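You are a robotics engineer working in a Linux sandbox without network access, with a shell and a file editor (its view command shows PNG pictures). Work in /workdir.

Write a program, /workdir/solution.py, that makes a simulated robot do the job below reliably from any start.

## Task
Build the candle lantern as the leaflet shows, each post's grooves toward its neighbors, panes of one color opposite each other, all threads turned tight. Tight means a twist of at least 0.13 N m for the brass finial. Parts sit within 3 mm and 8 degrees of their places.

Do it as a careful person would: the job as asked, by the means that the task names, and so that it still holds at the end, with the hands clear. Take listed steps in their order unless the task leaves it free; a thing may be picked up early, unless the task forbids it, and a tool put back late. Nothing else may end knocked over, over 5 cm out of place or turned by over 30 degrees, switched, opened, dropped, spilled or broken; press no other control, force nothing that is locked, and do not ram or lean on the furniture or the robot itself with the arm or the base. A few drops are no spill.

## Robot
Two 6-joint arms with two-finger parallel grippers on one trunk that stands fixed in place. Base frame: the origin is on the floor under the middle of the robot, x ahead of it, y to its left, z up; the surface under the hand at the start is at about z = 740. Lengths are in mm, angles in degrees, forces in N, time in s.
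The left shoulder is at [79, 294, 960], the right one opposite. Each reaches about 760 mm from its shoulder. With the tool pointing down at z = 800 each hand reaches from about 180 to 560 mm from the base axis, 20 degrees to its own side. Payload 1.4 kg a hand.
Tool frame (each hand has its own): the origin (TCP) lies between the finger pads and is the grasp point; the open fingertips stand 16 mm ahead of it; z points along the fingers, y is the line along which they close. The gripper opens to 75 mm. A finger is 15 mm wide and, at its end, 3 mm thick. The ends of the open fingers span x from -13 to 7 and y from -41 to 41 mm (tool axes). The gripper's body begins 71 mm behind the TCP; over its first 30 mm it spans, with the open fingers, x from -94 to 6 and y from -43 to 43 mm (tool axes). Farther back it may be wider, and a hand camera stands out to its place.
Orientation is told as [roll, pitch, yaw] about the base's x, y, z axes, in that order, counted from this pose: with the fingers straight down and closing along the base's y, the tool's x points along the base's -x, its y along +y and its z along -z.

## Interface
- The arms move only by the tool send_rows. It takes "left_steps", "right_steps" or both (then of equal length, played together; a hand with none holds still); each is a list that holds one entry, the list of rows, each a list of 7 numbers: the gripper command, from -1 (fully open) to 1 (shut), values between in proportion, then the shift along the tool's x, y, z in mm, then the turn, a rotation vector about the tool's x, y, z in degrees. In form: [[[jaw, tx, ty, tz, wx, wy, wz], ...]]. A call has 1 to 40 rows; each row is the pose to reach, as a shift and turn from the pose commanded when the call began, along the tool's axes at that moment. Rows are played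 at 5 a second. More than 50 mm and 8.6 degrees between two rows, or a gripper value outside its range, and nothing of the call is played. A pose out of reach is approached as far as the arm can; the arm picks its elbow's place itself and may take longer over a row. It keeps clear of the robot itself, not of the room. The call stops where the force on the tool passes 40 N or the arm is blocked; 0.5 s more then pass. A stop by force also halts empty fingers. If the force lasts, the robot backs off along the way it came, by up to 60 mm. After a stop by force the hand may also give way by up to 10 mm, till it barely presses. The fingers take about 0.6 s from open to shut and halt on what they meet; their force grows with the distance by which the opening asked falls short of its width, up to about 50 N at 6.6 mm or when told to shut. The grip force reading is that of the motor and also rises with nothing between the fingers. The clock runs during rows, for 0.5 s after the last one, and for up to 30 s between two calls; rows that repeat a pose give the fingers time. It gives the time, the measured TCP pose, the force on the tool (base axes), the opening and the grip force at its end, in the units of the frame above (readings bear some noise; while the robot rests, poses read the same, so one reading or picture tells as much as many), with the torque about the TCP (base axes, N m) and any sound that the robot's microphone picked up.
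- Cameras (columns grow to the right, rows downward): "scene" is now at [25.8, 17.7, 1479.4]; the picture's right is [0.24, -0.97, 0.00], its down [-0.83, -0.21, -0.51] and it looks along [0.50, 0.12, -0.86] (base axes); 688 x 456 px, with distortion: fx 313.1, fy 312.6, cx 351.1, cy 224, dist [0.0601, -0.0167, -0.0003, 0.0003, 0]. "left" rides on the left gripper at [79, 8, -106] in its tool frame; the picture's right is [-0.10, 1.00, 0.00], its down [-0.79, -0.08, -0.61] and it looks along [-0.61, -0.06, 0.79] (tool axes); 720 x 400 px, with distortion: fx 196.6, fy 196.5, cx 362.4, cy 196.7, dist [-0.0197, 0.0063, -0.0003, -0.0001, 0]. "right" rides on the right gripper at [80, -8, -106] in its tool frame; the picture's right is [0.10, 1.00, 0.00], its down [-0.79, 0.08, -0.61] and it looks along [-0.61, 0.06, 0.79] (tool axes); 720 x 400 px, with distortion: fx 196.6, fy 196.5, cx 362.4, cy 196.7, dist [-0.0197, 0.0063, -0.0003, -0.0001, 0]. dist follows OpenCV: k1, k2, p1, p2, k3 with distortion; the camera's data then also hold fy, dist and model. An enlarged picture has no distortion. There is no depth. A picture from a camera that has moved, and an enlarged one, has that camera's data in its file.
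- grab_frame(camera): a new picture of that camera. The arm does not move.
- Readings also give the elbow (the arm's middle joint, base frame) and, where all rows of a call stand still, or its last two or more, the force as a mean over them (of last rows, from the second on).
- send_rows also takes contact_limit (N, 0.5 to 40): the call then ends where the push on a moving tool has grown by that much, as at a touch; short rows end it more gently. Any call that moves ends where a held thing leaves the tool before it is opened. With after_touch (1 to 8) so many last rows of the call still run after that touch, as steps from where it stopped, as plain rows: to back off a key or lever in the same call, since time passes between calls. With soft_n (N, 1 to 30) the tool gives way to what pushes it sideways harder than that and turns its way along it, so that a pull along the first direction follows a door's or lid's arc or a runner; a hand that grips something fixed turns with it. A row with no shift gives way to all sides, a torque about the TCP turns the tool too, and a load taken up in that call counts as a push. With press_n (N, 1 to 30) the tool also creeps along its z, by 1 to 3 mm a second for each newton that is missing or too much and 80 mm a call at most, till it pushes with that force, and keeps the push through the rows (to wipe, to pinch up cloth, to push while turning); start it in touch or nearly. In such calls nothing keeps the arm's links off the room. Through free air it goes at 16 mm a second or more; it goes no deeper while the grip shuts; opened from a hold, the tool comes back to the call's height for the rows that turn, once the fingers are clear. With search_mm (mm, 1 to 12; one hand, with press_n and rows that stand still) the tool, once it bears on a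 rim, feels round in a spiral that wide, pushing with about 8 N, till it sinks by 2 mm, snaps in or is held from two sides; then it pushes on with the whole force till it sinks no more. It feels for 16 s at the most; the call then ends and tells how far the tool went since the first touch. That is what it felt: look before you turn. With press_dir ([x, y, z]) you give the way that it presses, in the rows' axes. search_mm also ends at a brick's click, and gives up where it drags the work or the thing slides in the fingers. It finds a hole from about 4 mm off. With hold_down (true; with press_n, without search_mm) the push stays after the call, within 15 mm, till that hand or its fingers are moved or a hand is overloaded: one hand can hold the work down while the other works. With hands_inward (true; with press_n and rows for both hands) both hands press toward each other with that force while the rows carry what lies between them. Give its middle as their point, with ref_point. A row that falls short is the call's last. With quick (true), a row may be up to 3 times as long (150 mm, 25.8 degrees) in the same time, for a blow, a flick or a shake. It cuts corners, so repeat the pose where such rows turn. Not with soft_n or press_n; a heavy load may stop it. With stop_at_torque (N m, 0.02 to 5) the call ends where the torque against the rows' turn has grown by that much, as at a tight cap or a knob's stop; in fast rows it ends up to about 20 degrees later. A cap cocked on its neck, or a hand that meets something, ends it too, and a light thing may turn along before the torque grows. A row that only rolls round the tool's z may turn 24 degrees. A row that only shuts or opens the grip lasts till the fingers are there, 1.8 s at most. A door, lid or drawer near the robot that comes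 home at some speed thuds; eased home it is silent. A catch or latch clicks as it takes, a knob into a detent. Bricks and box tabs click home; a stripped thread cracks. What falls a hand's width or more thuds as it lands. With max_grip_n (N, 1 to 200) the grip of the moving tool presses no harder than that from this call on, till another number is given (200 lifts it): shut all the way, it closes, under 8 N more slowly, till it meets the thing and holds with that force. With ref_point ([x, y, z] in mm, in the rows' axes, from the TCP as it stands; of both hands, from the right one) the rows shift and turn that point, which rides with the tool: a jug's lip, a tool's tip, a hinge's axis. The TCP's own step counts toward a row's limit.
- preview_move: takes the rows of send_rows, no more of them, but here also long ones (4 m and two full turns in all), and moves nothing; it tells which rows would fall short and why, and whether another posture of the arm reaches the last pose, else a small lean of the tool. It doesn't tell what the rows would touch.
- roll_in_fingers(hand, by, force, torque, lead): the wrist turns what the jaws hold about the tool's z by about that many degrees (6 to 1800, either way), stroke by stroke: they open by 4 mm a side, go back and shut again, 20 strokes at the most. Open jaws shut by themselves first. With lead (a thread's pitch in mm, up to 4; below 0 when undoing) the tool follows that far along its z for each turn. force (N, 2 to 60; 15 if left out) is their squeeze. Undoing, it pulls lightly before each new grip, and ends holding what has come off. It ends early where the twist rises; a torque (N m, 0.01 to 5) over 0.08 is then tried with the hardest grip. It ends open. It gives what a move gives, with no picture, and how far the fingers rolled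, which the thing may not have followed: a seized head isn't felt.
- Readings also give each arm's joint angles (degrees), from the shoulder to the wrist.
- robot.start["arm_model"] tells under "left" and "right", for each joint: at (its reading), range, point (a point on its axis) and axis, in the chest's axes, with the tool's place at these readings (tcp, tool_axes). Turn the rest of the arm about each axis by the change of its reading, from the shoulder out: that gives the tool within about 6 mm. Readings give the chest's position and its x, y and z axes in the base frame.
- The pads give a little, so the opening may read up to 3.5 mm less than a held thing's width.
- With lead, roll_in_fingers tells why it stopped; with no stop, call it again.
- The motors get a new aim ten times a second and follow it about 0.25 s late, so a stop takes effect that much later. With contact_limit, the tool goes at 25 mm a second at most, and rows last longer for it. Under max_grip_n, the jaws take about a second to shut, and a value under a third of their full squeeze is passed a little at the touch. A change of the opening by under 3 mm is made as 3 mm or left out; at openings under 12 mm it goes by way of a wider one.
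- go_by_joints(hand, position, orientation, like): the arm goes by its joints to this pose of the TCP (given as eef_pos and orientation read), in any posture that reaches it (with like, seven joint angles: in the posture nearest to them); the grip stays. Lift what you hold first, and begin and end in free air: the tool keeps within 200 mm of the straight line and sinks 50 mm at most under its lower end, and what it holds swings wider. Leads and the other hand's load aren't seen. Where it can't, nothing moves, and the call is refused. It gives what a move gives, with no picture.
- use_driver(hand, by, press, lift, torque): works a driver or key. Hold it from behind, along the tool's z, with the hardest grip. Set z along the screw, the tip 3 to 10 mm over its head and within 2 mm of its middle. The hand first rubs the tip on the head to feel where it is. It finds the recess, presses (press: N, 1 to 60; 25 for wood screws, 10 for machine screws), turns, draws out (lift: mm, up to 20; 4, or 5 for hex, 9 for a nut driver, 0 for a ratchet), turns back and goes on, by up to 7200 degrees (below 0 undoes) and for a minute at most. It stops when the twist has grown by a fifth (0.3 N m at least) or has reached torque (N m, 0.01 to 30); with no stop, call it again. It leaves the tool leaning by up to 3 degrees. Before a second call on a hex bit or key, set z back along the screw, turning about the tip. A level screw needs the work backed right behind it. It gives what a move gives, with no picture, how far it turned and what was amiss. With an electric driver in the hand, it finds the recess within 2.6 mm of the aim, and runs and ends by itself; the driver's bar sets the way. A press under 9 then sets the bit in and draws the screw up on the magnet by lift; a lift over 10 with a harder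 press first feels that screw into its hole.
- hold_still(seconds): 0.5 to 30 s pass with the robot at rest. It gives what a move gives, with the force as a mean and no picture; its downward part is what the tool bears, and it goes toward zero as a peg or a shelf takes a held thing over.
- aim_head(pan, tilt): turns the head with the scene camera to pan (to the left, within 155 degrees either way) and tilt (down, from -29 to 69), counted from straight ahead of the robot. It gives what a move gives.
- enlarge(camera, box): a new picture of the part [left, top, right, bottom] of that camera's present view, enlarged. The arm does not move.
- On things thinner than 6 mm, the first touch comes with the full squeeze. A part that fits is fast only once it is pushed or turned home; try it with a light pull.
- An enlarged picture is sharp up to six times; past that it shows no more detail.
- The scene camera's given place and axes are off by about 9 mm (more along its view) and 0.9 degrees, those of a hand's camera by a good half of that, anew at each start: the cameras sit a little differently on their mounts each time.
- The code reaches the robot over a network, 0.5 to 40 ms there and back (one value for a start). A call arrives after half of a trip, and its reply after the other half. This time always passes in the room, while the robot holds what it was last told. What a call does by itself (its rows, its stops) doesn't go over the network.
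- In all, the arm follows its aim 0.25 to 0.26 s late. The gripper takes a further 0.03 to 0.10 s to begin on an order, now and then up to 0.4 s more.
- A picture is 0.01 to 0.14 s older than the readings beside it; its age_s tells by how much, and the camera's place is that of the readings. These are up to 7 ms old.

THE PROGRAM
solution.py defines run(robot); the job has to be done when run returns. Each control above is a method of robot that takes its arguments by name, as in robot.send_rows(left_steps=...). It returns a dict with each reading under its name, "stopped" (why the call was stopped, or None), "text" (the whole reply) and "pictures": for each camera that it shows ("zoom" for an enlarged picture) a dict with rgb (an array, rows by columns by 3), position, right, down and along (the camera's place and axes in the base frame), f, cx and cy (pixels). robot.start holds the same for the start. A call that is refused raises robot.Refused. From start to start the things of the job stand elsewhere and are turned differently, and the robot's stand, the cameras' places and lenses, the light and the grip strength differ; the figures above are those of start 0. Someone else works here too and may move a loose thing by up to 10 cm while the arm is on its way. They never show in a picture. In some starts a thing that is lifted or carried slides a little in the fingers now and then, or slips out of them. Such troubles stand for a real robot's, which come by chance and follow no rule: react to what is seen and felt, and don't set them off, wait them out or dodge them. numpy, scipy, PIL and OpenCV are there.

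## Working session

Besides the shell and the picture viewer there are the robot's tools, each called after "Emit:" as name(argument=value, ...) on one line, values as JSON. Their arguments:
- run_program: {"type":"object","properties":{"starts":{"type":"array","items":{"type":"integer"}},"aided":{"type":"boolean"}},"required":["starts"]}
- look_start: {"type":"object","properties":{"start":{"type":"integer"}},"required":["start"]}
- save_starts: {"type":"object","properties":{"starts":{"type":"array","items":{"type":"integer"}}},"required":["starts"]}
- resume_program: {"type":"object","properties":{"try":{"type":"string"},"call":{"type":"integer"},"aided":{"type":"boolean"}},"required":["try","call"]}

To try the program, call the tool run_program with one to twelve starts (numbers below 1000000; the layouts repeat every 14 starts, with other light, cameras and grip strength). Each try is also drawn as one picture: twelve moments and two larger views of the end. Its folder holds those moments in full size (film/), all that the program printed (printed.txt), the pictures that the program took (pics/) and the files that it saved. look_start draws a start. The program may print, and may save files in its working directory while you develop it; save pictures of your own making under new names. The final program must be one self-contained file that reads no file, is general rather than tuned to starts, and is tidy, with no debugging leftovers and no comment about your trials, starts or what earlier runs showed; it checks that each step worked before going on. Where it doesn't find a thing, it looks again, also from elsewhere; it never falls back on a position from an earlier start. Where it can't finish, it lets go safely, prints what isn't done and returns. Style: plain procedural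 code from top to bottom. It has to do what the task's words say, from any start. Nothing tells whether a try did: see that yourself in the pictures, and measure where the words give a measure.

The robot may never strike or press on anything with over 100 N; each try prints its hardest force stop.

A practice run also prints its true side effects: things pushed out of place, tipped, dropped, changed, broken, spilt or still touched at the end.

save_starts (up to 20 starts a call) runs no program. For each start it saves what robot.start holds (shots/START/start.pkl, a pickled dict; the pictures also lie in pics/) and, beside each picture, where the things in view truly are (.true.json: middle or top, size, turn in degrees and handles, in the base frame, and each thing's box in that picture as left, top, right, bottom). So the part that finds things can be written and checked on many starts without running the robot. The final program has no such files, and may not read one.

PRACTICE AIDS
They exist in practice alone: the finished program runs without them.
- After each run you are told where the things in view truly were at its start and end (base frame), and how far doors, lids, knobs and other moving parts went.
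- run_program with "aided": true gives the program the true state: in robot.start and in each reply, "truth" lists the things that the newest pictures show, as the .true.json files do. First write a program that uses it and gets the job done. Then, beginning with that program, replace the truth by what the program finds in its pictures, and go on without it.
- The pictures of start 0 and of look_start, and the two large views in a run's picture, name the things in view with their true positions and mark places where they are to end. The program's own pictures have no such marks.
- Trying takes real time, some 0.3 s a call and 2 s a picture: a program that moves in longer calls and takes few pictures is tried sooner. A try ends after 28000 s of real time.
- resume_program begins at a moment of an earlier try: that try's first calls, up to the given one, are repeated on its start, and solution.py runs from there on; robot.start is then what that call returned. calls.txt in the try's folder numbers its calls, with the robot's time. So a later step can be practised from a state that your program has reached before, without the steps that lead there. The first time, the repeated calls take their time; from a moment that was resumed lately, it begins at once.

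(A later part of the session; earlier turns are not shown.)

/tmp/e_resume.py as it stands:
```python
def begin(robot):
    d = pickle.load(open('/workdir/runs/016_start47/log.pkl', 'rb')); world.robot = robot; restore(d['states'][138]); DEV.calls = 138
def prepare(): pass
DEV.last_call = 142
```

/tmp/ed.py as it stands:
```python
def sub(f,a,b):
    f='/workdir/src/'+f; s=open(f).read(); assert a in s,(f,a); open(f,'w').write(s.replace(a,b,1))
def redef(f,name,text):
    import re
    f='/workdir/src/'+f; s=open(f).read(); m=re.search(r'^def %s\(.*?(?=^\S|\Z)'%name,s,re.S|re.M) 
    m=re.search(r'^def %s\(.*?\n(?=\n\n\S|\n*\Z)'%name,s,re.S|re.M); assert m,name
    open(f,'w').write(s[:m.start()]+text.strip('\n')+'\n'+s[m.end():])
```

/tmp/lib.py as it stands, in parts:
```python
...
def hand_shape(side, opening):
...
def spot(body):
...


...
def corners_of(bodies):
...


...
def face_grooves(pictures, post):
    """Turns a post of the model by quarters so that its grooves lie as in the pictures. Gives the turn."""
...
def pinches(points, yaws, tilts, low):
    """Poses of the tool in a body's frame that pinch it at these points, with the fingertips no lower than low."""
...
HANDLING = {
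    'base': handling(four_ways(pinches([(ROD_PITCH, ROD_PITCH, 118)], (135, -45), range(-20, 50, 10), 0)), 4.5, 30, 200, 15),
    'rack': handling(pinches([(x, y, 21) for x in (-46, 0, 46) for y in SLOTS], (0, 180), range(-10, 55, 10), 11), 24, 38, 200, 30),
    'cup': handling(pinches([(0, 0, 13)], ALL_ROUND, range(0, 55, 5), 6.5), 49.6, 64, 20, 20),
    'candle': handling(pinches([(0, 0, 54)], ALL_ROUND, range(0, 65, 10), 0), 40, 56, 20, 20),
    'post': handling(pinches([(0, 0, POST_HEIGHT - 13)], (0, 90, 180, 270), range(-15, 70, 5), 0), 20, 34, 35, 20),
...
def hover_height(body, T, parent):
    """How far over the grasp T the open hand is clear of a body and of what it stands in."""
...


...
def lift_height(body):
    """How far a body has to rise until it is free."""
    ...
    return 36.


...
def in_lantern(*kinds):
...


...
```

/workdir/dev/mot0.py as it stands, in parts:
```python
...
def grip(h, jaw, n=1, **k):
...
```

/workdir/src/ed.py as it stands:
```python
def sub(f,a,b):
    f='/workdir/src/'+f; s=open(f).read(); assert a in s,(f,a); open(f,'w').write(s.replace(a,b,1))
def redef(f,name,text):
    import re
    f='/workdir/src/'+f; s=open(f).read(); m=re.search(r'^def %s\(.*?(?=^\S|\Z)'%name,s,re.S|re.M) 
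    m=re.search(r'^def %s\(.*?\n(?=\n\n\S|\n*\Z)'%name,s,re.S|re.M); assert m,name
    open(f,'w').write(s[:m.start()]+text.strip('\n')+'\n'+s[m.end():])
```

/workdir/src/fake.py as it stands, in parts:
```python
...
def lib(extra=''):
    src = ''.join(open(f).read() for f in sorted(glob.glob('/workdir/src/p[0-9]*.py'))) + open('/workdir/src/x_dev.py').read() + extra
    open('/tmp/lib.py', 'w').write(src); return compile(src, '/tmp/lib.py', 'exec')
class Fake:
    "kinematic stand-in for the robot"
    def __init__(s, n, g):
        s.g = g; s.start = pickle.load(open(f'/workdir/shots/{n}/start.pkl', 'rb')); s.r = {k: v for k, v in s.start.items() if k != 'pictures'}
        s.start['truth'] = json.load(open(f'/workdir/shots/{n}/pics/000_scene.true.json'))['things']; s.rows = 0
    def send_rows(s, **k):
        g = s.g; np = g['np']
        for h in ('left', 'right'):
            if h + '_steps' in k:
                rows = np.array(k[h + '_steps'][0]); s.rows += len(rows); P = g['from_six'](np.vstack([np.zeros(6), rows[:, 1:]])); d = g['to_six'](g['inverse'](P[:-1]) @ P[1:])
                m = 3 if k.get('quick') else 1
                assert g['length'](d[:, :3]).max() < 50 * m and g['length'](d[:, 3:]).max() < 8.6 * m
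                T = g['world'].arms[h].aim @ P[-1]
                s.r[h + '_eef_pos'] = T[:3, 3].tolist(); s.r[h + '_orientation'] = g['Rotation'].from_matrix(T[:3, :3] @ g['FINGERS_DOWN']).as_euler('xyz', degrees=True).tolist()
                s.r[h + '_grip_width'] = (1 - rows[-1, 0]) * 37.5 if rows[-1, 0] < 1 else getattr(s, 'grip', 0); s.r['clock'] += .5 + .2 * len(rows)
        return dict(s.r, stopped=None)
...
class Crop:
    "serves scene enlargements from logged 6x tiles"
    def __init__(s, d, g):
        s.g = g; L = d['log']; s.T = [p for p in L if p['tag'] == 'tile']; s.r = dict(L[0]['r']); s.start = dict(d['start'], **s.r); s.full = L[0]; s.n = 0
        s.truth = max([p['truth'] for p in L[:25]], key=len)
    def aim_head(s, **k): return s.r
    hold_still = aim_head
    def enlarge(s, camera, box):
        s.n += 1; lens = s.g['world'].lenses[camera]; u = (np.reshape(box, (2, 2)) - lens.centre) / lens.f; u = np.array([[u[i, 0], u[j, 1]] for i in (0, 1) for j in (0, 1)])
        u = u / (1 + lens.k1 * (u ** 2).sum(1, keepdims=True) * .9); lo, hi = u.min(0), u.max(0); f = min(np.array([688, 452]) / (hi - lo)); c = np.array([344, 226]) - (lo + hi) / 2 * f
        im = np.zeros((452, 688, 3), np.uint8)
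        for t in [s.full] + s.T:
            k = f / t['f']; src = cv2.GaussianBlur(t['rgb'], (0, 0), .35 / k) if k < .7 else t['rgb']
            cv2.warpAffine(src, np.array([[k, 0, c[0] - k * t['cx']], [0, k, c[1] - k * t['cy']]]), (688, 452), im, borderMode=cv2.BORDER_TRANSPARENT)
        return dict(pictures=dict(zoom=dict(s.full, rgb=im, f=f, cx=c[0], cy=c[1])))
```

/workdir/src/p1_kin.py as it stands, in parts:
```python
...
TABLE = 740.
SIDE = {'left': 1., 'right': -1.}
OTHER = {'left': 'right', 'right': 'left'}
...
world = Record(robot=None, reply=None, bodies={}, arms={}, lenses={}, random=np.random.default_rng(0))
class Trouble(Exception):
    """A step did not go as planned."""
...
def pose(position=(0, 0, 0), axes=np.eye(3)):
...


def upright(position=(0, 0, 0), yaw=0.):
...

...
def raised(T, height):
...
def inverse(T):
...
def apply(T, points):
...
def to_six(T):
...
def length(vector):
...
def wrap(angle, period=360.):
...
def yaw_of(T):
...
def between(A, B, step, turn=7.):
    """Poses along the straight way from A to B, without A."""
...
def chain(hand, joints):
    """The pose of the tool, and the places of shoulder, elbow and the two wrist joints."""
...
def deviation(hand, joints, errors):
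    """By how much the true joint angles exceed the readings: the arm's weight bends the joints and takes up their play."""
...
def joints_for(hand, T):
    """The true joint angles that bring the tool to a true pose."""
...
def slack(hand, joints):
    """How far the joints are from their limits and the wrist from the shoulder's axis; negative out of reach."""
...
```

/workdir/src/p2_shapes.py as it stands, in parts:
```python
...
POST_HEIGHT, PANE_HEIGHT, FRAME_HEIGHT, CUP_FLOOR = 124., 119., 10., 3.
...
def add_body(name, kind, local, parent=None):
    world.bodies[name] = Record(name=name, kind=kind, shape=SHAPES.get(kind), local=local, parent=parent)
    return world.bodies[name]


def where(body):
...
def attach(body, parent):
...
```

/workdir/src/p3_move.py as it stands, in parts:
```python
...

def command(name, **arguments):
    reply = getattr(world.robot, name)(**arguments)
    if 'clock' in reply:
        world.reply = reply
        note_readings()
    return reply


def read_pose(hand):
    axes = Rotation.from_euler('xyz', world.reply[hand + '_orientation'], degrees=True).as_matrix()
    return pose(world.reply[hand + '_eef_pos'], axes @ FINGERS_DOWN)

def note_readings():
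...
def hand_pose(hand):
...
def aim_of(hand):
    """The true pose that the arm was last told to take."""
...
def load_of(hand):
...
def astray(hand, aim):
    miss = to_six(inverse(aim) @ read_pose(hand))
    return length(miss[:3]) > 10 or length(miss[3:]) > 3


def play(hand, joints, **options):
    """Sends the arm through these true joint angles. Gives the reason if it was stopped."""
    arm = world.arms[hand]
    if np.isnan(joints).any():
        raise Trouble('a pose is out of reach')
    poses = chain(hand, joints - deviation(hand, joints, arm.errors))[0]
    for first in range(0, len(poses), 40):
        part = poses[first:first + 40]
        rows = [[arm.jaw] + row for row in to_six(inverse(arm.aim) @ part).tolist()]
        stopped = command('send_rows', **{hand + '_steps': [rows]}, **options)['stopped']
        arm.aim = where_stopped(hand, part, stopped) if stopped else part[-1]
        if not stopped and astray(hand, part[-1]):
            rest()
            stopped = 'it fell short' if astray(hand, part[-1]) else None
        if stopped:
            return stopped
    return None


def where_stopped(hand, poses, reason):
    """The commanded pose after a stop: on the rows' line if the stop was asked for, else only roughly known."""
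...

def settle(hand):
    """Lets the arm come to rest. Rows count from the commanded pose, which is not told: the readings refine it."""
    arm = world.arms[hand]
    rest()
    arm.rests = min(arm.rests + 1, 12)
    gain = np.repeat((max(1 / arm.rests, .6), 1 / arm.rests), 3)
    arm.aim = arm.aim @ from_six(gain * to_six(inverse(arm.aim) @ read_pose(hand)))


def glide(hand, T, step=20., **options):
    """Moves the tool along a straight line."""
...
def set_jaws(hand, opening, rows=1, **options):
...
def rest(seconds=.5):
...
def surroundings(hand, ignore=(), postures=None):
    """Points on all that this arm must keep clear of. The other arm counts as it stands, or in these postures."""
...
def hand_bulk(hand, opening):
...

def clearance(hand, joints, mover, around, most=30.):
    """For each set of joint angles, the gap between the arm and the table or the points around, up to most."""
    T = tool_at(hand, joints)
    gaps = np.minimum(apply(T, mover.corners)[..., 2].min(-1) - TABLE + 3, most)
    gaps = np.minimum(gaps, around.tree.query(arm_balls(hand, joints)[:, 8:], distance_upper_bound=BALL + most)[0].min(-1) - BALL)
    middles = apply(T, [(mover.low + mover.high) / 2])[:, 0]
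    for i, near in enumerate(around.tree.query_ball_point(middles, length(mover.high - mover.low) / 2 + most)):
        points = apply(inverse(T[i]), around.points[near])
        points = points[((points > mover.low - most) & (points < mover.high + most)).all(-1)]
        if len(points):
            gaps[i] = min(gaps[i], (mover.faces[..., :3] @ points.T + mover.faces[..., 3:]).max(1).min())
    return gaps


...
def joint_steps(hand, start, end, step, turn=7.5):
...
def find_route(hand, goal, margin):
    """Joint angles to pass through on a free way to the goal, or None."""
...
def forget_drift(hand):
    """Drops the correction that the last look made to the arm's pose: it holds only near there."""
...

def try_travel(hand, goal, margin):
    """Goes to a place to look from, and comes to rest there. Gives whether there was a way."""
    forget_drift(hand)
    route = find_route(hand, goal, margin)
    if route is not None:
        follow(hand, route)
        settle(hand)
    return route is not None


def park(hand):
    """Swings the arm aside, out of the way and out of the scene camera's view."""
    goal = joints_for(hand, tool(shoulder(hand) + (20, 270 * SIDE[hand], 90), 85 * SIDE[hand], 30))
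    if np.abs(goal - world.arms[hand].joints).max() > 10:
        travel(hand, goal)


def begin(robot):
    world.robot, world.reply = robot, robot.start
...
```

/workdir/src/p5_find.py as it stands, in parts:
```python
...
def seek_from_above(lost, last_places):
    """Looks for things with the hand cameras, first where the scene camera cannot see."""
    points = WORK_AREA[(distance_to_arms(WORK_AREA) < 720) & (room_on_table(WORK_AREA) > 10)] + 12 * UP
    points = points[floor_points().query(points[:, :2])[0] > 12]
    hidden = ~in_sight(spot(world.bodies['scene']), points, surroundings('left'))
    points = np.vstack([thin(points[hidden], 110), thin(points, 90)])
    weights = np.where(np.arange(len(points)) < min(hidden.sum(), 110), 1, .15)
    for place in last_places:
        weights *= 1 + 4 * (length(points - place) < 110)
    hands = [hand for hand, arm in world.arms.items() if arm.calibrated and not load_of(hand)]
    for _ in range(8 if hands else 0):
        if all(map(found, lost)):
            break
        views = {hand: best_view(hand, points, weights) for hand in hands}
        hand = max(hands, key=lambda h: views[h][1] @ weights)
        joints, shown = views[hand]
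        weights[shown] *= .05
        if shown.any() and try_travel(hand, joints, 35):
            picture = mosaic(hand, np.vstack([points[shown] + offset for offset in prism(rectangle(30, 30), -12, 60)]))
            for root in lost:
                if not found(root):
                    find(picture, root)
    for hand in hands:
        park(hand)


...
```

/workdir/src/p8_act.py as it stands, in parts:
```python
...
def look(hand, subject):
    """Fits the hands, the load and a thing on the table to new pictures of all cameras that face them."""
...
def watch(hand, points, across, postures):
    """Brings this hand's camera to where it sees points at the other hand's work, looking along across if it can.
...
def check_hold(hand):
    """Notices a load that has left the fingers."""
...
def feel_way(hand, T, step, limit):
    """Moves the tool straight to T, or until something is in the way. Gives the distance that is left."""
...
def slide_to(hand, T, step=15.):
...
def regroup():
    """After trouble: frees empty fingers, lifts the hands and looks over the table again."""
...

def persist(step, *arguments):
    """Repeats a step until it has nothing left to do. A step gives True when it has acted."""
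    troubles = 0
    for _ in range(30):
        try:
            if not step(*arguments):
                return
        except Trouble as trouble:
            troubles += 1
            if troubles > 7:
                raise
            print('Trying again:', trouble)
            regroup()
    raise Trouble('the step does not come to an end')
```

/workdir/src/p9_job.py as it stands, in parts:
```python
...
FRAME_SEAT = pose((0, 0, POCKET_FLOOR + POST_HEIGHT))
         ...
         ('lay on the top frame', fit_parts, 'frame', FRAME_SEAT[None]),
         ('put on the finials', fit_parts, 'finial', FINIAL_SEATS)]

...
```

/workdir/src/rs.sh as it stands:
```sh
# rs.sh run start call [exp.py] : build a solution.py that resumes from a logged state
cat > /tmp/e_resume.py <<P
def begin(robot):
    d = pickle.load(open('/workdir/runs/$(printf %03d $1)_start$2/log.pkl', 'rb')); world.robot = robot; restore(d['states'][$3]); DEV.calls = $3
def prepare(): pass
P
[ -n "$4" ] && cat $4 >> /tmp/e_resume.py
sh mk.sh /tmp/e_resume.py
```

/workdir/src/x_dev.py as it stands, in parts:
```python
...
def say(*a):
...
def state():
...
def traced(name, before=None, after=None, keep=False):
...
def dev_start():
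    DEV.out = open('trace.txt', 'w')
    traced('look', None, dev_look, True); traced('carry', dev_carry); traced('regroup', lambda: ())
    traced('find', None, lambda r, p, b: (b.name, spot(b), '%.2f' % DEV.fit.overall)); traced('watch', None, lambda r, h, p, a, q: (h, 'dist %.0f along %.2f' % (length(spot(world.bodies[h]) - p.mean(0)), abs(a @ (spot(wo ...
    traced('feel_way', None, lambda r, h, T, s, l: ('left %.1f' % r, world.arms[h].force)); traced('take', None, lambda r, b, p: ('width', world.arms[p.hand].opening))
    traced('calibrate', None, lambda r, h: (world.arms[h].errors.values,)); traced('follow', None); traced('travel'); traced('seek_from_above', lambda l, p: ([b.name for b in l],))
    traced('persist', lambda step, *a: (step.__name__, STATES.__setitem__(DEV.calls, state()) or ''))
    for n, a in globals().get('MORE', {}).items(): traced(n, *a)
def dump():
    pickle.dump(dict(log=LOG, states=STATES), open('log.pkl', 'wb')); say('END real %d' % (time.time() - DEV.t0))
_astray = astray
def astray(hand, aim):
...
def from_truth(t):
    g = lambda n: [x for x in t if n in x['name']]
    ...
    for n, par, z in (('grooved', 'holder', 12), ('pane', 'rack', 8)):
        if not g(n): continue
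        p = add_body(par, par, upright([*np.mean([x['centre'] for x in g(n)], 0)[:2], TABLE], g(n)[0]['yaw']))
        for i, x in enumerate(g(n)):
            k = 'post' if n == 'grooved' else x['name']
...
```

```bash
cd /workdir/src
python3 - <<'E'
from ed import *
redef('p3_move.py','command','''
def command(name, **arguments):
    try:
        reply = getattr(world.robot, name)(**arguments)
    except world.robot.Refused as refusal:
        raise Trouble('the robot refused: %s' % refusal)
    if 'clock' in reply:
        world.reply = reply
        note_readings()
    return reply
''')
redef('p3_move.py','play','''
def play(hand, joints, **options):
    """Sends the arm through these true joint angles. Gives the reason if it was stopped."""
    arm = world.arms[hand]
    if np.isnan(joints).any():
        raise Trouble('a pose is out of reach')
    poses = chain(hand, joints - deviation(hand, joints, arm.errors))[0]
    for first in range(0, len(poses), 40):
        part = poses[first:first + 40]
        rows = [[arm.jaw] + row for row in to_six(inverse(arm.aim) @ part).tolist()]
        stopped = command('send_rows', **{hand + '_steps': [rows]}, **options)['stopped']
        if not stopped and astray(hand, part[-1]):
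            rest()
            stopped = 'it fell short' if astray(hand, part[-1]) else None
        if stopped:
            note_stop(hand, part, stopped)
            return stopped
        arm.aim = part[-1]
    return None
''')
redef('p3_move.py','where_stopped','''
def note_stop(hand, poses, reason):
    """After a stop the commanded pose is the measured one; after a touch that was asked for, it lies on the rows' line."""
    arm = world.arms[hand]
    ends = np.concatenate([arm.aim[None], poses])
    arm.aim, arm.rests = read_pose(hand), 1
    if 'as was asked' in reason:
        line = np.concatenate([ends[:1]] + [between(a, b, .3) for a, b in zip(ends, ends[1:])])[:, :3, 3]
        arm.aim[:3, 3] = line[length(line - arm.aim[:3, 3]).argmin()]
''')
redef('p3_move.py','follow','''
def try_travel(hand, goal, margin):
    """Takes the arm to these joint angles, round all that is known. Gives whether it got there."""
    arm = world.arms[hand]
    for _ in range(2):
        forget_drift(hand)
        route = None if np.isnan(goal).any() else find_route(hand, goal, margin)
        if route is None:
            return False
        ends, step = [arm.joints] + list(route), 30. if load_of(hand) else 45.
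        stopped = play(hand, np.vstack([joint_steps(hand, a, b, step) for a, b in zip(ends, ends[1:])]))
        check_hold(hand)
        if not stopped:
            return True
        if stopped != 'it fell short' or length(arm.force) > 10:
            raise Trouble('the %s arm was stopped: %s' % (hand, stopped))
    return False
''')
redef('p3_move.py','travel','''
def travel(hand, goal):
    if not try_travel(hand, goal, 22):
        raise Trouble('no free way for the %s arm' % hand)
''')
s=open('p3_move.py').read(); a=s.index('def try_travel(hand, goal, margin):\n    """Goes to a place'); b=s.index('def park(')
open('p3_move.py','w').write(s[:a]+s[b:])
sub('p6_cal.py','''                continue
''','''                continue
            settle(hand)
''')
sub('p5_find.py','''try_travel(hand, joints, 35):
''','''try_travel(hand, joints, 35):
            settle(hand)
''')
sub('p8_act.py','''30):
            return
''','''30):
            settle(hand)
            return
''')
sub('p3_move.py','''    middles = apply(T, [(mover.low + mover.high) / 2])[:, 0]
''','''    gaps = np.minimum(gaps, 3 * pedestal_gap(hand, joints))
    middles = apply(T, [(mover.low + mover.high) / 2])[:, 0]
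''')
sub('p3_move.py','''def clearance(''','''def pedestal_gap(hand, joints):
    """How far the hand is from the zone round the robot's pedestal, which the arm will not enter."""
    T = chain(hand, joints - deviation(hand, joints, world.arms[hand].errors))[0]
    return (np.abs(apply(T, hand_shape(SIDE[hand], 60).skin[::5])) - PEDESTAL).max(-1).min(-1)


def clearance(''')
sub('p1_kin.py',"SIDE = {","PEDESTAL = np.array([162., 450., 862.])\nSIDE = {")
redef('p8_act.py','persist','''
def persist(step, *arguments):
    """Repeats a step until it has nothing left to do. A step gives True when it has acted."""
    troubles, troubled = 0, False
    for _ in range(40):
        try:
            if troubled:
                regroup()
            troubled = False
            if not step(*arguments):
                return
        except Trouble as trouble:
            troubles, troubled = troubles + 1, True
            if troubles > 9:
                raise
            print('Trying again:', trouble)
    raise Trouble('the step does not come to an end')
''')
sub('x_dev.py',"traced('follow', None); traced('travel')","traced('travel')")
sub('x_dev.py',"def dump():\n","def dump():\n    STATES[DEV.calls] = state()\n")
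s=open('fake.py').read().replace('''    "kinematic stand-in for the robot"
''','''    "kinematic stand-in for the robot"
    class Refused(Exception): pass
''').replace('''    "serves scene enlargements from logged 6x tiles"
''','''    "serves scene enlargements from logged 6x tiles"
    class Refused(Exception): pass
'''); open('fake.py','w').write(s)
E
cat > p91_turn.py <<'E'
E
rm p91_turn.py; cat > e_turn.py <<'E'
def plan_strokes(finial):
    yaws, best = np.arange(360, -360, -7.5), None
    for hand in SIDE:
        mover, around = hand_bulk(hand, 34), surroundings(hand, [finial], [])
        for tilt in (0, 10, 20, 30):
            grasps = pinches([(0, 0, 7)], yaws, [tilt], 2.5)
            T = pose(spot(finial)) @ grasps
            joints = joints_for(hand, T)
            ok = (slack(hand, joints) > 7) & (slack(hand, joints_for(hand, raised(T, 50))) > 3)
            ok[ok] = clearance(hand, joints[ok], mover, around, 10) > 1
            runs = np.split(np.arange(len(yaws)), np.flatnonzero(~ok))
            run = max(runs, key=len)[1:]
            say('   option', hand, tilt, len(run) * 7.5)
            score = min(len(run), 29) - tilt / 10
            if best is None or score > best.score: best = Record(hand=hand, grasps=grasps[run[:29]], score=score)
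    return best
def tq(h): return np.array(world.reply[h + '_ft_torque']) * 100
def turn_test(finial, force, limit):
    plan = plan_strokes(finial); hand = plan.hand; arm = world.arms[hand]
    park(OTHER[hand]); set_jaws(hand, 34)
    at = lambda: pose(spot(finial)) @ plan.grasps
    travel(hand, joints_for(hand, raised(at()[0], 50)))
    watch(OTHER[hand], corners_of([finial]), np.array([0, 1., 0]), joints_for(hand, at()[::4]))
    look(hand, finial)
    feel_way(hand, at()[0], 5, 6)
    for stroke in range(16):
        look(hand, finial)
        slide_to(hand, at()[0])
        set_jaws(hand, 0, 1, max_grip_n=force)
        say('grip', arm.opening, world.reply[hand + '_finger_force'], arm.force, tq(hand))
        stopped = play(hand, joints_for(hand, at()[1:]), stop_at_torque=limit)
        k = np.abs(wrap(yaw_of(at() @ inverse(hand_pose(hand))))).argmin()
        say('stroke', stroke, k, arm.opening, arm.force, tq(hand), (stopped or '')[:230])
        if stopped:
            for _ in range(3): rest(); say('   rest', arm.force, tq(hand))
            for _ in range(min(8, len(plan.grasps) * 3 - 3 * k - 4)):
                a = pose(spot(finial)); glide(hand, a @ upright(yaw=-2.) @ inverse(a) @ aim_of(hand)); say('   more', arm.force, tq(hand), '%.1f' % yaw_of(inverse(read_pose(hand)) @ arm.aim))
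        set_jaws(hand, 34, 1); say('open', arm.opening, arm.force, tq(hand))
        play(hand, joints_for(hand, at()[k::-1][np.r_[3:k:3, k]]), quick=True)
        if stopped and finial.local[2, 3] < 151: break
    look(hand, finial)
    slide_to(hand, raised(aim_of(hand), 50))
def _run(robot):
    begin(robot)
    for a in world.arms.values(): a.calibrated = True
    for f, force, limit in zip(in_lantern('finial'), (10, 20), (.1, .15)): turn_test(f, force, limit)
E
sh rs.sh 16 42 765 e_turn.py
```

```text
(no output)
```

Emit:
resume_program(try="016_start42", call=765)

```text
start 42: the program ran to its end; ended at 1134 s after 108 calls; force stops 0; side effects: none; picture: runs/021_start42/film.png
truly, at the start (base frame, mm): lantern base middle [500.0, 213.0, 820.0], turned -87.0 degrees; grooved post middle [552.0, 37.0, 814.0], turned -85.0 degrees; grooved post middle [556.0, -13.0, 814.0], turned -85.0 degrees; grooved post middle [561.0, -62.0, 814.0], turned -85.0 degrees; grooved post middle [565.0, -112.0, 814.0], turned -85.0 degrees; candle cup middle [604.0, 373.0, 749.0], turned -162.0 degrees; pillar candle middle [349.0, 234.0, 774.0], turned 71.0 degrees; pink pane middle [370.0, 373.0, 808.0], turned -53.0 degrees; teal pane middle [442.0, 427.0, 808.0], turned -53.0 degrees; pink pane middle [410.0, 403.0, 808.0], turned -53.0 degrees; teal pane middle [482.0, 456.0, 808.0], turned -53.0 degrees; top frame middle [356.0, -18.0, 745.0], turned -120.0 degrees; brass finial middle [415.0, -203.0, 752.0], turned -11.0 degrees; brass finial middle [615.0, 93.0, 752.0], turned 78.0 degrees; brass finial middle [497.0, -207.0, 752.0], turned 117.0 degrees; brass finial middle [669.0, -161.0, 752.0], turned -103.0 degrees
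truly, at the end (base frame, mm): lantern base middle [326.0, 6.0, 820.0], turned -91.0 degrees; grooved post middle [277.0, 57.0, 818.0], turned -91.0 degrees; grooved post middle [377.0, 56.0, 818.0], turned 179.0 degrees; grooved post middle [275.0, -43.0, 818.0], turned -1.0 degrees; grooved post middle [375.0, -45.0, 818.0], turned 88.0 degrees; candle cup middle [327.0, 6.0, 765.0], turned -150.0 degrees; pillar candle middle [327.0, 6.0, 794.0], turned -20.0 degrees; pink pane middle [276.0, 6.0, 820.0], turned -91.0 degrees; teal pane middle [327.0, 57.0, 820.0], turned -1.0 degrees; pink pane middle [376.0, 6.0, 820.0], turned -91.0 degrees; teal pane middle [325.0, -44.0, 820.0], turned -1.0 degrees; top frame middle [326.0, 7.0, 885.0], turned 179.0 degrees; brass finial middle [375.0, -45.0, 902.0], turned -23.0 degrees; brass finial middle [277.0, 57.0, 907.0], turned 51.0 degrees; brass finial middle [377.0, 55.0, 907.0], turned 106.0 degrees; brass finial middle [669.0, -161.0, 752.0], turned -103.0 degrees
CRASH Trouble('the robot refused: row 1 steps farther than a row can; nothing moved')
```

```bash
cd /workdir/runs; cat 021_start42/trace.txt | cut -c1-200 | head -90
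```

```text
 765  953s    option left 0 0.0
 765  953s    option left 10 75.0
 765  953s    option left 20 150.0
 765  953s    option left 30 150.0
 765  953s    option right 0 97.5
 765  953s    option right 10 225.0
 765  953s    option right 20 195.0
 765  953s    option right 30 180.0
 770  971s   watch left dist 260 along 0.98
 773  972s   look r n2 base 0.86/279 finial 0 0.62/112 drift 1.0/0.2 off 0.5 at [ 50.2  50.3 154.2   0.3  -0.2 -15.4]
 774  975s   feel_way left 0.0 [1.5 0.5 0.9]
 777  976s   look r n2 base 0.86/279 finial 0 0.69/77 drift 0.9/0.4 off 0.9 at [ 50.1  50.2 154.2   0.4  -0.2 -15.4]
 779  980s grip 20.5 10.2 [-0.5 -0.6  0.4] [ 0. -1. -3.]
 780  986s stroke 0 28 20.2 [-1.4 -1.3 -0.4] [ 3. -6.  3.] 
 781  987s open 34.2 [ 1.1  0.7 -0.2] [ 2. -1.  1.]
 785  991s   look r n2 base 0.84/279 finial 0 0.66/77 drift 1.3/0.3 off 0.4 at [ 50.   50.3 153.9   0.3  -0.1 -15.4]
 787  994s grip 21.2 10.5 [0.4 1.5 2.1] [-1.  4.  1.]
 788 1000s stroke 1 28 21.2 [1.1 1.7 3. ] [-2.  7.  3.] 
 789 1001s open 34.2 [1.2 0.1 0.3] [3. 0. 4.]
 793 1005s   look r n2 base 0.85/279 finial 0 0.68/77 drift 1.1/0.3 off 0.1 at [ 49.9  50.4 153.4   0.3   0.  -15.4]
 795 1008s grip 21.2 9.2 [-1.3 -0.9  0.2] [ 6. -2.  0.]
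 796 1014s stroke 2 28 20.5 [ 0.  -0.6  2. ] [-4.  0.  2.] 
 797 1016s open 33.5 [ 0.9 -0.4  0.1] [0. 2. 0.]
 801 1019s   look r n2 base 0.84/279 finial 0 0.74/77 drift 0.7/0.3 off 0.4 at [ 50.1  50.6 153.2   0.3   0.  -15.4]
 803 1022s grip 20.9 11.4 [0.3 0.7 0.1] [1. 0. 0.]
 804 1030s stroke 3 28 20.9 [-0.5 -1.  -0.4] [0. 0. 0.] 
 805 1030s open 33.8 [-0.1 -0.3 -0.3] [ 3.  0. -1.]
 809 1034s   look r n2 base 0.82/279 finial 0 0.69/77 drift 1.4/0.3 off 0.2 at [ 50.   50.7 153.    0.2   0.2 -15.4]
 811 1037s grip 21.2 11.7 [-0.4 -0.2 -0.7] [ 6. -4.  3.]
 812 1043s stroke 4 28 21.2 [ 0.2 -0.4  0. ] [ 5. -3.  6.] 
 813 1044s open 34.2 [ 0.1 -0.4 -0.4] [1. 1. 1.]
 817 1047s   look r n2 base 0.85/279 finial 0 0.69/77 drift 0.8/0.4 off 0.3 at [ 50.1  50.7 152.4   0.1   0.3 -15.4]
 819 1050s grip 20.2 19.4 [ 0.3  0.3 -0.6] [ 4.  3. -5.]
 820 1056s stroke 5 28 20.2 [0.7 1.6 1.5] [3. 2. 5.] 
 821 1057s open 34.2 [-0.5 -0.2  0.1] [3. 2. 1.]
 825 1061s   look r n2 base 0.84/279 finial 0 0.65/77 drift 1.2/0.4 off 0.5 at [ 50.1  50.7 151.8  -0.1   0.3 -15.4]
 827 1064s grip 21.2 9.4 [0.  0.3 1.4] [ 9. -1.  4.]
 828 1070s stroke 6 28 21.2 [ 0.2  1.  -0.1] [-1. -2.  2.] 
 829 1070s open 34.2 [ 1.1  0.7 -0.9] [ 3.  0. -1.]
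 833 1074s   look r n2 base 0.84/279 finial 0 0.61/77 drift 0.9/0.4 off 0.2 at [ 50.1  50.8 151.8  -0.2   0.3 -15.4]
 835 1077s grip 21.2 12.4 [-0.1  1.   2. ] [-5.  7. -3.]
 836 1083s stroke 7 28 20.2 [-1.4 -1.3 -1.3] [ 7. -2.  0.] 
 837 1084s open 34.2 [ 0.9 -0.4  0.6] [-2.  2. -2.]
 841 1088s   look r n2 base 0.85/279 finial 0 0.62/77 drift 0.8/0.4 off 0.3 at [ 50.   50.8 151.3  -0.4   0.6 -15.4]
 843 1091s grip 21.2 9.8 [ 0.5 -0.2  0.5] [ 1. -1.  3.]
 844 1097s stroke 8 28 21.2 [-1.  -1.7  0.3] [ 0. -6.  2.] 
 845 1098s open 34.2 [ 0.7 -1.1  0.1] [-2.  4.  3.]
 849 1101s   look r n2 base 0.86/279 finial 0 0.58/77 drift 1.5/0.4 off 0.3 at [ 50.1  51.  150.8  -0.4   0.5 -15.4]
 851 1104s grip 21.2 13.4 [0.6 1.1 0.2] [-6.  4. -2.]
 852 1111s stroke 9 28 20.9 [0.5 0.5 3. ] [-2. -1.  2.] 
 853 1112s open 33.8 [-0.1  0.7  0.1] [1. 0. 3.]
 857 1115s   look r n2 base 0.85/279 finial 0 0.65/77 drift 1.1/0.4 off 0.1 at [ 50.3  51.2 150.7  -0.5   0.4 -15.4]
 859 1118s grip 20.2 11.3 [-0.7 -0.1  0.1] [ 2. -1.  3.]
 860 1123s    STOP stopped in row 21 (right hand): the torque grew by the amount asked; the commanded pose is now the measured one  [-0.4 -0.3  0.5]
 860 1123s stroke 10 20 20.2 [-0.4 -0.3  0.5] [ 2.  3. -1.] stopped in row 21 (right hand): the torque grew by the amount asked; the commanded pose is now the measured one
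 861 1124s    rest [-1.2 -0.6 -1. ] [ 2.  4. -1.]
 862 1125s    rest [-0.6 -0.3  0. ] [-1. -1.  4.]
 863 1126s    rest [-0.6 -0.2  0.4] [-3. -2.  2.]
 864 1127s    more [0.5 0.2 0.8] [-1. -3. 10.] 1.3
 865 1128s    more [1.1 1.3 1.9] [-6.  4. 18.] 1.3
 866 1128s    more [0.7 0.2 1.8] [-2. -1. 11.] 1.6
 867 1129s    more [-0.1  0.1  0.5] [-6. -1. 15.] 1.6
 868 1130s    more [-0.8 -0.7 -0.2] [ 7. -6.  8.] 1.9
 869 1131s    more [ 1.2 -0.9  0.9] [-3.  4. 17.] 1.9
 870 1131s    more [-0.8 -0.2 -0.8] [ 3.  0. 14.] 1.7
 871 1133s    more [-0.6 -0.2  0. ] [ 1. -6.  6.] 1.4
 872 1134s open 33.8 [-0.3 -0.4  0.4] [-3. -1.  0.]
 872 1134s CRASH Traceback (most recent call last):
  File "solution.py", line 433, in command
    reply = getattr(world.robot, name)(**arguments)
    return self._answer()
           ~~~~~~~~~~~~^^
Refused: row 1 steps farther than a row can; nothing moved

During handling of the above exception, another exception occurred:

Traceback (most recent call last):
  File "solution.py", line 2022, in run
    try: _run(robot)
         ~~~~^^^^^^^
  File "solution.py", line 2093, in _run
    for f, force, limit in zip(in_lantern('finial'), (10, 20), (.1, .15)): turn_test(f, force, limit)
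                                                                           ~~~~~~~~~^^^^^^^^^^^^^^^^^
  File "solution.py", line 2086, in turn_test
    play(hand, joints_for(hand, at()[k::-1][np.r_[3:k:3, k]]), quick=True)
    ~~~~^^^^^^^^^^^^^^^^^^^^^^^^^^^^^^^^^^^^^^^^^^^^^^^^^^^^^^^^^^^^^^^^^^
  File "solution.py", line 488, in play
```

```bash
cd /workdir/src
cat > p8z_turn.py <<'E'
# ---------------------------------------------------------------- screwing a finial down

TIGHT, LAST_TURN, STROKE_STEP = .19, 15., 7.5


def plan_strokes(finial):
    """The hand, the grasp and the angle for the longest strokes round a finial on its rod."""
    yaws, options = np.arange(360, -360, -STROKE_STEP), []
    for hand in SIDE:
        mover, around = hand_bulk(hand, HANDLING['finial'].opening), surroundings(hand, [finial], [])
        for tilt in (0, 10, 20, 30):
            grasps = pinches([(0, 0, 7)], yaws, [tilt], 2.5)
            T = pose(spot(finial)) @ grasps
            free = (slack(hand, joints_for(hand, T)) > 7) & (slack(hand, joints_for(hand, raised(T, 50))) > 3)
            free[free] = clearance(hand, joints_for(hand, T[free]), mover, around, 10) > 1
            run = max(np.split(np.arange(len(yaws)), np.flatnonzero(~free)), key=len)[1:30]
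            if len(run) > 8:
                options.append(Record(hand=hand, grasps=grasps[run], angle=(len(run) - 1) * STROKE_STEP, merit=len(run) - tilt / 10))
    if not options:
        raise Trouble('there is no room to turn the %s' % finial.name)
    return max(options, key=lambda option: option.merit)


def turn_about(hand, centre, angle, step, **options):
    """Turns the hand about the upright line through centre, clockwise from above."""
    count = max(int(np.ceil(abs(angle) / step)), 1)
    turns = pose(centre) @ upright(yaw=-angle * np.arange(1, count + 1) / count) @ pose(-centre)
    stopped = play(hand, joints_for(hand, turns @ aim_of(hand)), **options)
    if stopped and 'torque' not in stopped:
        raise Trouble('the %s arm was stopped: %s' % (hand, stopped))
    return stopped


def felt_twist(hand):
    """The mean of several readings of the torque about the vertical."""
    readings = []
    for _ in range(6):
        rest()
        readings.append(world.reply[hand + '_ft_torque'][2])
    return np.mean(readings)


def screw_down(finial):
    """Turns a finial stroke by stroke until it is tight. The grip is so light that it slips before the thread suffers."""
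    plan, how = plan_strokes(finial), HANDLING['finial']
    hand, arm, force = plan.hand, world.arms[plan.hand], how.force

    def start():
        return pose(spot(finial)) @ plan.grasps[0]

    park(OTHER[hand])
    set_jaws(hand, how.opening)
    travel(hand, joints_for(hand, raised(start(), 50)))
    watch(OTHER[hand], corners_of([finial]), start()[:3, 1], joints_for(hand, pose(spot(finial)) @ plan.grasps[::3]))
    look(hand, finial)
    reach_down(hand, finial, start(), 50)
    for _ in range(int(4300 / plan.angle)):
        look(hand, finial)
        slide_to(hand, start())
        pinch(hand, finial, force)
        low = finial.local[2, 3] < FRAME_SEAT[2, 3] + FRAME_HEIGHT + 1
        twist = 0
        if turn_about(hand, spot(finial), plan.angle - LAST_TURN * low, STROKE_STEP, stop_at_torque=.12) or low:
            turned = -yaw_of(hand_pose(hand) @ inverse(start())) % 360
            turn_about(hand, spot(finial), min(LAST_TURN, plan.angle + 4 - turned), 3)
            twist = felt_twist(hand)
        set_jaws(hand, how.opening)
        if twist > .07:
            twist -= felt_twist(hand)
            finial.tight = twist > TIGHT
            force = min(force * 1.25, 45) if twist > .07 else force
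        if finial.tight:
            break
        turn_about(hand, spot(finial), -((-yaw_of(aim_of(hand) @ inverse(start())) + 30) % 360 - 30), 3 * STROKE_STEP, quick=True)
    slide_to(hand, raised(aim_of(hand), 50), 10)
    look(hand, finial)
    if not finial.tight:
        raise Trouble('the %s does not become tight' % finial.name)


E
python3 - <<'E'
from ed import *
redef('p8_act.py','take','''
def reach_down(hand, body, T, hover):
    """Lowers the open fingers from this height over the grasp T to either side of a body."""
    slide_to(hand, raised(T, hover - 5))
    if feel_way(hand, raised(T, 5), 5, 6) > 3 or feel_way(hand, T, 1.5, 4) > 3.5:
        raise Trouble('something is in the way of the fingers at the %s' % body.name)


def pinch(hand, body, force):
    set_jaws(hand, 0, 1, max_grip_n=force)
    rest()
    if not -4.2 < world.arms[hand].opening - HANDLING[body.kind].width < 2.5:
        raise Trouble('the fingers did not get the %s' % body.name)


def take(body, plan):
    """Grips a body. Gives the height to which it has to be lifted."""
    hand, how = plan.hand, HANDLING[body.kind]
    arm, hover = world.arms[hand], hover_height(body, where(body) @ plan.grasp, body.parent)
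    park(OTHER[hand])
    set_jaws(hand, how.opening)
    travel(hand, joints_for(hand, raised(where(body) @ plan.grasp, hover)))
    pictures = look(hand, body)
    if body.kind == 'post' and face_grooves(pictures, body):
        raise Trouble('the %s faces another way' % body.name)
    reach_down(hand, body, where(body) @ plan.grasp, hover)
    pinch(hand, body, how.force)
    height = max(lift_height(body), hover)
    arm.grip.local = pose()
    attach(body, arm.grip)
    return height
''')
sub('p2_shapes.py',"local=local, parent=parent)","local=local, parent=parent, tight=False)")
sub('p9_job.py','''def prepare():''','''def tighten_finials():
    loose = [finial for finial in in_lantern('finial') if not finial.tight]
    if loose:
        screw_down(loose[0])
    return bool(loose)


def prepare():''')
sub('p9_job.py',"FINIAL_SEATS)]","FINIAL_SEATS),\n         ('turn the finials tight', tighten_finials)]")
sub('x_dev.py',"traced('travel')","traced('travel'); traced('felt_twist', None, lambda r, h: ('%.2f' % r, 'grip', world.reply[h + '_finger_force'])); traced('screw_down', lambda f: (f.name, STATES.__setitem__(DEV.calls, state()) or ''))")
E
cat > e_turn.py <<'E'
def tq(h): return np.array(world.reply[h + '_ft_torque']) * 100
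def _run(robot):
    begin(robot)
    for a in world.arms.values(): a.calibrated = True
    fs = in_lantern('finial')
    screw_down(fs[1]); finial = fs[1]
    plan = plan_strokes(finial); hand = plan.hand; arm = world.arms[hand]
    start = lambda: pose(spot(finial)) @ plan.grasps[4]
    travel(hand, joints_for(hand, raised(start(), 50))); look(hand, finial); reach_down(hand, finial, start(), 50)
    for force in (15, 20, 25, 30, 40, 200):
        look(hand, finial); slide_to(hand, start()); pinch(hand, finial, force)
        for _ in range(3):
            turn_about(hand, spot(finial), 8, 3); say('force', force, world.reply[hand + '_finger_force'], arm.force, tq(hand))
        ts = []
        for _ in range(8): rest(); ts.append(tq(hand)[2])
        say('   hold', np.array(ts)); set_jaws(hand, 38); look(hand, world.bodies['base'])
    slide_to(hand, raised(aim_of(hand), 50), 10)
E
sh rs.sh 16 42 765 e_turn.py
```

```text
(no output)
```

Emit:
resume_program(try="016_start42", call=765)

```text
start 42: the program ran to its end; ended at 1198 s after 191 calls; force stops 0; side effects: lantern finial is still touched; picture: runs/022_start42/film.png
truly, at the start (base frame, mm): lantern base middle [500.0, 213.0, 820.0], turned -87.0 degrees; grooved post middle [552.0, 37.0, 814.0], turned -85.0 degrees; grooved post middle [556.0, -13.0, 814.0], turned -85.0 degrees; grooved post middle [561.0, -62.0, 814.0], turned -85.0 degrees; grooved post middle [565.0, -112.0, 814.0], turned -85.0 degrees; candle cup middle [604.0, 373.0, 749.0], turned -162.0 degrees; pillar candle middle [349.0, 234.0, 774.0], turned 71.0 degrees; pink pane middle [370.0, 373.0, 808.0], turned -53.0 degrees; teal pane middle [442.0, 427.0, 808.0], turned -53.0 degrees; pink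 pane middle [410.0, 403.0, 808.0], turned -53.0 degrees; teal pane middle [482.0, 456.0, 808.0], turned -53.0 degrees; top frame middle [356.0, -18.0, 745.0], turned -120.0 degrees; brass finial middle [415.0, -203.0, 752.0], turned -11.0 degrees; brass finial middle [615.0, 93.0, 752.0], turned 78.0 degrees; brass finial middle [497.0, -207.0, 752.0], turned 117.0 degrees; brass finial middle [669.0, -161.0, 752.0], turned -103.0 degrees
truly, at the end (base frame, mm): lantern base middle [327.0, 7.0, 820.0], turned -92.0 degrees; grooved post middle [278.0, 59.0, 818.0], turned -92.0 degrees; grooved post middle [378.0, 56.0, 818.0], turned 178.0 degrees; grooved post middle [275.0, -42.0, 818.0], turned -2.0 degrees; grooved post middle [375.0, -45.0, 818.0], turned 87.0 degrees; pillar candle middle [328.0, 6.0, 794.0], turned -21.0 degrees; pink pane middle [277.0, 8.0, 820.0], turned -91.0 degrees; teal pane middle [328.0, 58.0, 820.0], turned -2.0 degrees; pink pane middle [377.0, 6.0, 820.0], turned -91.0 degrees; teal pane middle [325.0, -43.0, 820.0], turned -1.0 degrees; top frame middle [327.0, 7.0, 885.0], turned 178.0 degrees; brass finial middle [375.0, -45.0, 907.0], turned 33.0 degrees; brass finial middle [278.0, 58.0, 902.0], turned 30.0 degrees; brass finial middle [378.0, 55.0, 907.0], turned 105.0 degrees; brass finial middle [669.0, -161.0, 752.0], turned -103.0 degrees; post holder middle [559.0, -38.0, 756.0], turned -85.0 degrees
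CRASH Trouble('the left arm was stopped: it fell short')
```

```bash
cd /workdir/runs; d=$(ls -d 0*_start42 | tail -1); echo $d; grep -v feel_way $d/trace.txt | cut -c1-170 | tail -n +8 | head -70
```

```text
022_start42
 821 1037s   look l n3 base 0.96/233 finial 1 0.76/180 drift 0.5/0.2 off 0.5 at [-50.  -49.8 152.6   0.6   0.5 -89.9]
 831 1052s   look l n3 base 0.94/229 finial 1 0.77/176 drift 0.5/0.2 off 0.4 at [-50.  -49.8 152.2   0.5   0.5 -89.9]
 841 1066s   look l n3 base 0.95/230 finial 1 0.76/176 drift 0.7/0.2 off 0.2 at [-49.9 -49.7 151.7   0.6   0.5 -89.9]
 851 1081s   look l n3 base 0.95/233 finial 1 0.74/177 drift 0.8/0.2 off 0.1 at [-50.  -49.7 151.2   0.6   0.5 -89.9]
 861 1095s   look l n3 base 0.97/231 finial 1 0.76/177 drift 0.7/0.2 off 0.5 at [-50.1 -49.7 150.7   0.5   0.7 -89.9]
 871 1110s   look l n3 base 0.96/232 finial 1 0.75/177 drift 1.0/0.2 off 0.4 at [-50.1 -49.6 150.2   0.5   0.7 -89.9]
 881 1125s   look l n3 base 0.96/228 finial 1 0.79/174 drift 0.5/0.2 off 0.5 at [-50.1 -49.6 149.7   0.3   0.7 -89.9]
 885 1132s    STOP stopped in row 11 (left hand): the torque grew by the amount asked; the commanded pose is now the measured one  [-0.1  0.1  0.4]
 892 1139s   felt_twist 0.15 grip 19.8
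 899 1146s   felt_twist -0.01 grip 0.1
 904 1149s   look l n3 base 0.96/225 finial 1 0.78/169 drift 0.5/0.2 off 0.5 at [-50.1 -49.6 149.6   0.4   0.7 -89.9]
 908 1154s    STOP stopped in row 2 (left hand): the torque grew by the amount asked; the commanded pose is now the measured one  [ 0.5 -0.1  2.3]
 915 1161s   felt_twist 0.10 grip 26.4
 922 1168s   felt_twist 0.02 grip 0.1
 927 1170s   look l n3 base 0.96/231 finial 1 0.73/176 drift 1.3/0.3 off 0.4 at [-50.1 -49.6 149.7   0.2   0.8 -89.9]
 931 1174s    STOP stopped in row 2 (left hand): the torque grew by the amount asked; the commanded pose is now the measured one  [ 1.4 -0.5  0.1]
 938 1182s   felt_twist 0.15 grip 32.6
 945 1189s   felt_twist 0.01 grip 0.1
 950 1191s   look l n3 base 0.96/227 finial 1 0.73/176 drift 1.1/0.3 off 0.4 at [-50.1 -49.6 149.6   0.4   0.8 -89.9]
 954 1195s    STOP stopped in row 2 (left hand): the torque grew by the amount asked; the commanded pose is now the measured one  [ 1.  -0.7 -0.5]
 955 1197s    ASTRAY [-0.2  0.5 -0.1 -0.7  0.  -4. ] [ 42.2  11.9 107.3  56.6  89.9  86.5] [ 42.2  11.7 107.5  57.2  89.9  90.4] ["left joints allow a turn about the tool
 956 1198s    ASTRAY [-0.2  0.5 -0.2 -0.6  0.  -3.8] [ 42.2  11.9 107.3  56.6  89.9  86.5] [ 42.2  11.6 107.5  57.1  89.9  90.2] []
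 956 1198s   screw_down TROUBLE the left arm was stopped: it fell short
 956 1198s CRASH Traceback (most recent call last):
  File "solution.py", line 2119, in run
    try: _run(robot)
         ~~~~^^^^^^^
  File "solution.py", line 2150, in _run
    screw_down(fs[1]); finial = fs[1]
    ~~~~~~~~~~^^^^^^^
  File "solution.py", line 2077, in g
    r = f(*a, **k)
  File "solution.py", line 1801, in screw_down
    turn_about(hand, spot(finial), min(LAST_TURN, plan.angle + 4 - turned), 3)
    ~~~~~~~~~~^^^^^^^^^^^^^^^^^^^^^^^^^^^^^^^^^^^^^^^^^^^^^^^^^^^^^^^^^^^^^^^^
  File "solution.py", line 1766, in turn_about
    raise Trouble('the %s arm was stopped: %s' % (hand, stopped))
<run_path>.Trouble: the left arm was stopped: it fell short

 956 1198s END real 386
```

```bash
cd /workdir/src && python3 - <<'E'
from ed import *
sub('p3_move.py',"length(miss[3:]) > 3","length(miss[3:]) > 8")
E
cat > e_turn.py <<'E'
def tq(h): return world.reply[h + '_ft_torque'][2] * 100
def lag(h): return yaw_of(read_pose(h) @ inverse(world.arms[h].aim))
def _run(robot):
    begin(robot)
    for a in world.arms.values(): a.calibrated = True
    finial = in_lantern('finial')[1]
    plan = plan_strokes(finial); hand = plan.hand; arm = world.arms[hand]
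    start = lambda: pose(spot(finial)) @ plan.grasps[6]
    travel(hand, joints_for(hand, raised(start(), 50))); look(hand, finial); reach_down(hand, finial, start(), 50)
    pinch(hand, finial, 8)
    for k in range(14):
        look(hand, finial) if k % 3 == 0 else None
        set_jaws(hand, 38); turn_about(hand, spot(finial), -((-yaw_of(aim_of(hand) @ inverse(start())) + 90) % 360 - 90), 22, quick=True); slide_to(hand, start()); pinch(hand, finial, 10)
        if turn_about(hand, spot(finial), 160, 7.5, stop_at_torque=.1): break
    set_jaws(hand, 38); turn_about(hand, spot(finial), -((-yaw_of(aim_of(hand) @ inverse(start())) + 90) % 360 - 90), 22, quick=True)
    for force in (10, 15, 20, 25, 30, 40, 200):
        look(hand, finial); slide_to(hand, start()); pinch(hand, finial, force); ts = []
        for _ in range(8):
            turn_about(hand, spot(finial), 5, 2.5); ts.append((tq(hand), lag(hand)))
        say('force', force, world.reply[hand + '_finger_force'], arm.force, '\n', np.array(ts).T); ts = []
        for _ in range(6): rest(); ts.append((tq(hand), lag(hand)))
        say('   hold\n', np.array(ts).T); set_jaws(hand, 38); look(hand, world.bodies['base'])
    slide_to(hand, raised(aim_of(hand), 50), 10)
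E
sh rs.sh 16 42 765 e_turn.py
```

```text
(no output)
```

Emit:
resume_program(try="016_start42", call=765)

```text
start 42: the program ran to its end; ended at 1135 s after 205 calls; force stops 0; side effects: none; picture: runs/023_start42/film.png
truly, at the start (base frame, mm): lantern base middle [500.0, 213.0, 820.0], turned -87.0 degrees; grooved post middle [552.0, 37.0, 814.0], turned -85.0 degrees; grooved post middle [556.0, -13.0, 814.0], turned -85.0 degrees; grooved post middle [561.0, -62.0, 814.0], turned -85.0 degrees; grooved post middle [565.0, -112.0, 814.0], turned -85.0 degrees; candle cup middle [604.0, 373.0, 749.0], turned -162.0 degrees; pillar candle middle [349.0, 234.0, 774.0], turned 71.0 degrees; pink pane middle [370.0, 373.0, 808.0], turned -53.0 degrees; teal pane middle [442.0, 427.0, 808.0], turned -53.0 degrees; pink pane middle [410.0, 403.0, 808.0], turned -53.0 degrees; teal pane middle [482.0, 456.0, 808.0], turned -53.0 degrees; top frame middle [356.0, -18.0, 745.0], turned -120.0 degrees; brass finial middle [415.0, -203.0, 752.0], turned -11.0 degrees; brass finial middle [615.0, 93.0, 752.0], turned 78.0 degrees; brass finial middle [497.0, -207.0, 752.0], turned 117.0 degrees; brass finial middle [669.0, -161.0, 752.0], turned -103.0 degrees
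truly, at the end (base frame, mm): lantern base middle [327.0, 6.0, 820.0], turned -91.0 degrees; grooved post middle [278.0, 58.0, 818.0], turned -91.0 degrees; grooved post middle [378.0, 56.0, 818.0], turned 178.0 degrees; grooved post middle [275.0, -43.0, 818.0], turned -1.0 degrees; grooved post middle [375.0, -45.0, 818.0], turned 88.0 degrees; pillar candle middle [328.0, 6.0, 794.0], turned -21.0 degrees; pink pane middle [277.0, 7.0, 820.0], turned -91.0 degrees; teal pane middle [328.0, 57.0, 820.0], turned -1.0 degrees; pink pane middle [377.0, 6.0, 820.0], turned -91.0 degrees; teal pane middle [325.0, -44.0, 820.0], turned -1.0 degrees; top frame middle [327.0, 7.0, 885.0], turned 178.0 degrees; brass finial middle [376.0, -45.0, 907.0], turned 33.0 degrees; brass finial middle [278.0, 58.0, 906.0], turned 17.0 degrees; brass finial middle [378.0, 55.0, 907.0], turned 105.0 degrees; brass finial middle [669.0, -161.0, 752.0], turned -103.0 degrees; post holder middle [559.0, -38.0, 756.0], turned -85.0 degrees
```

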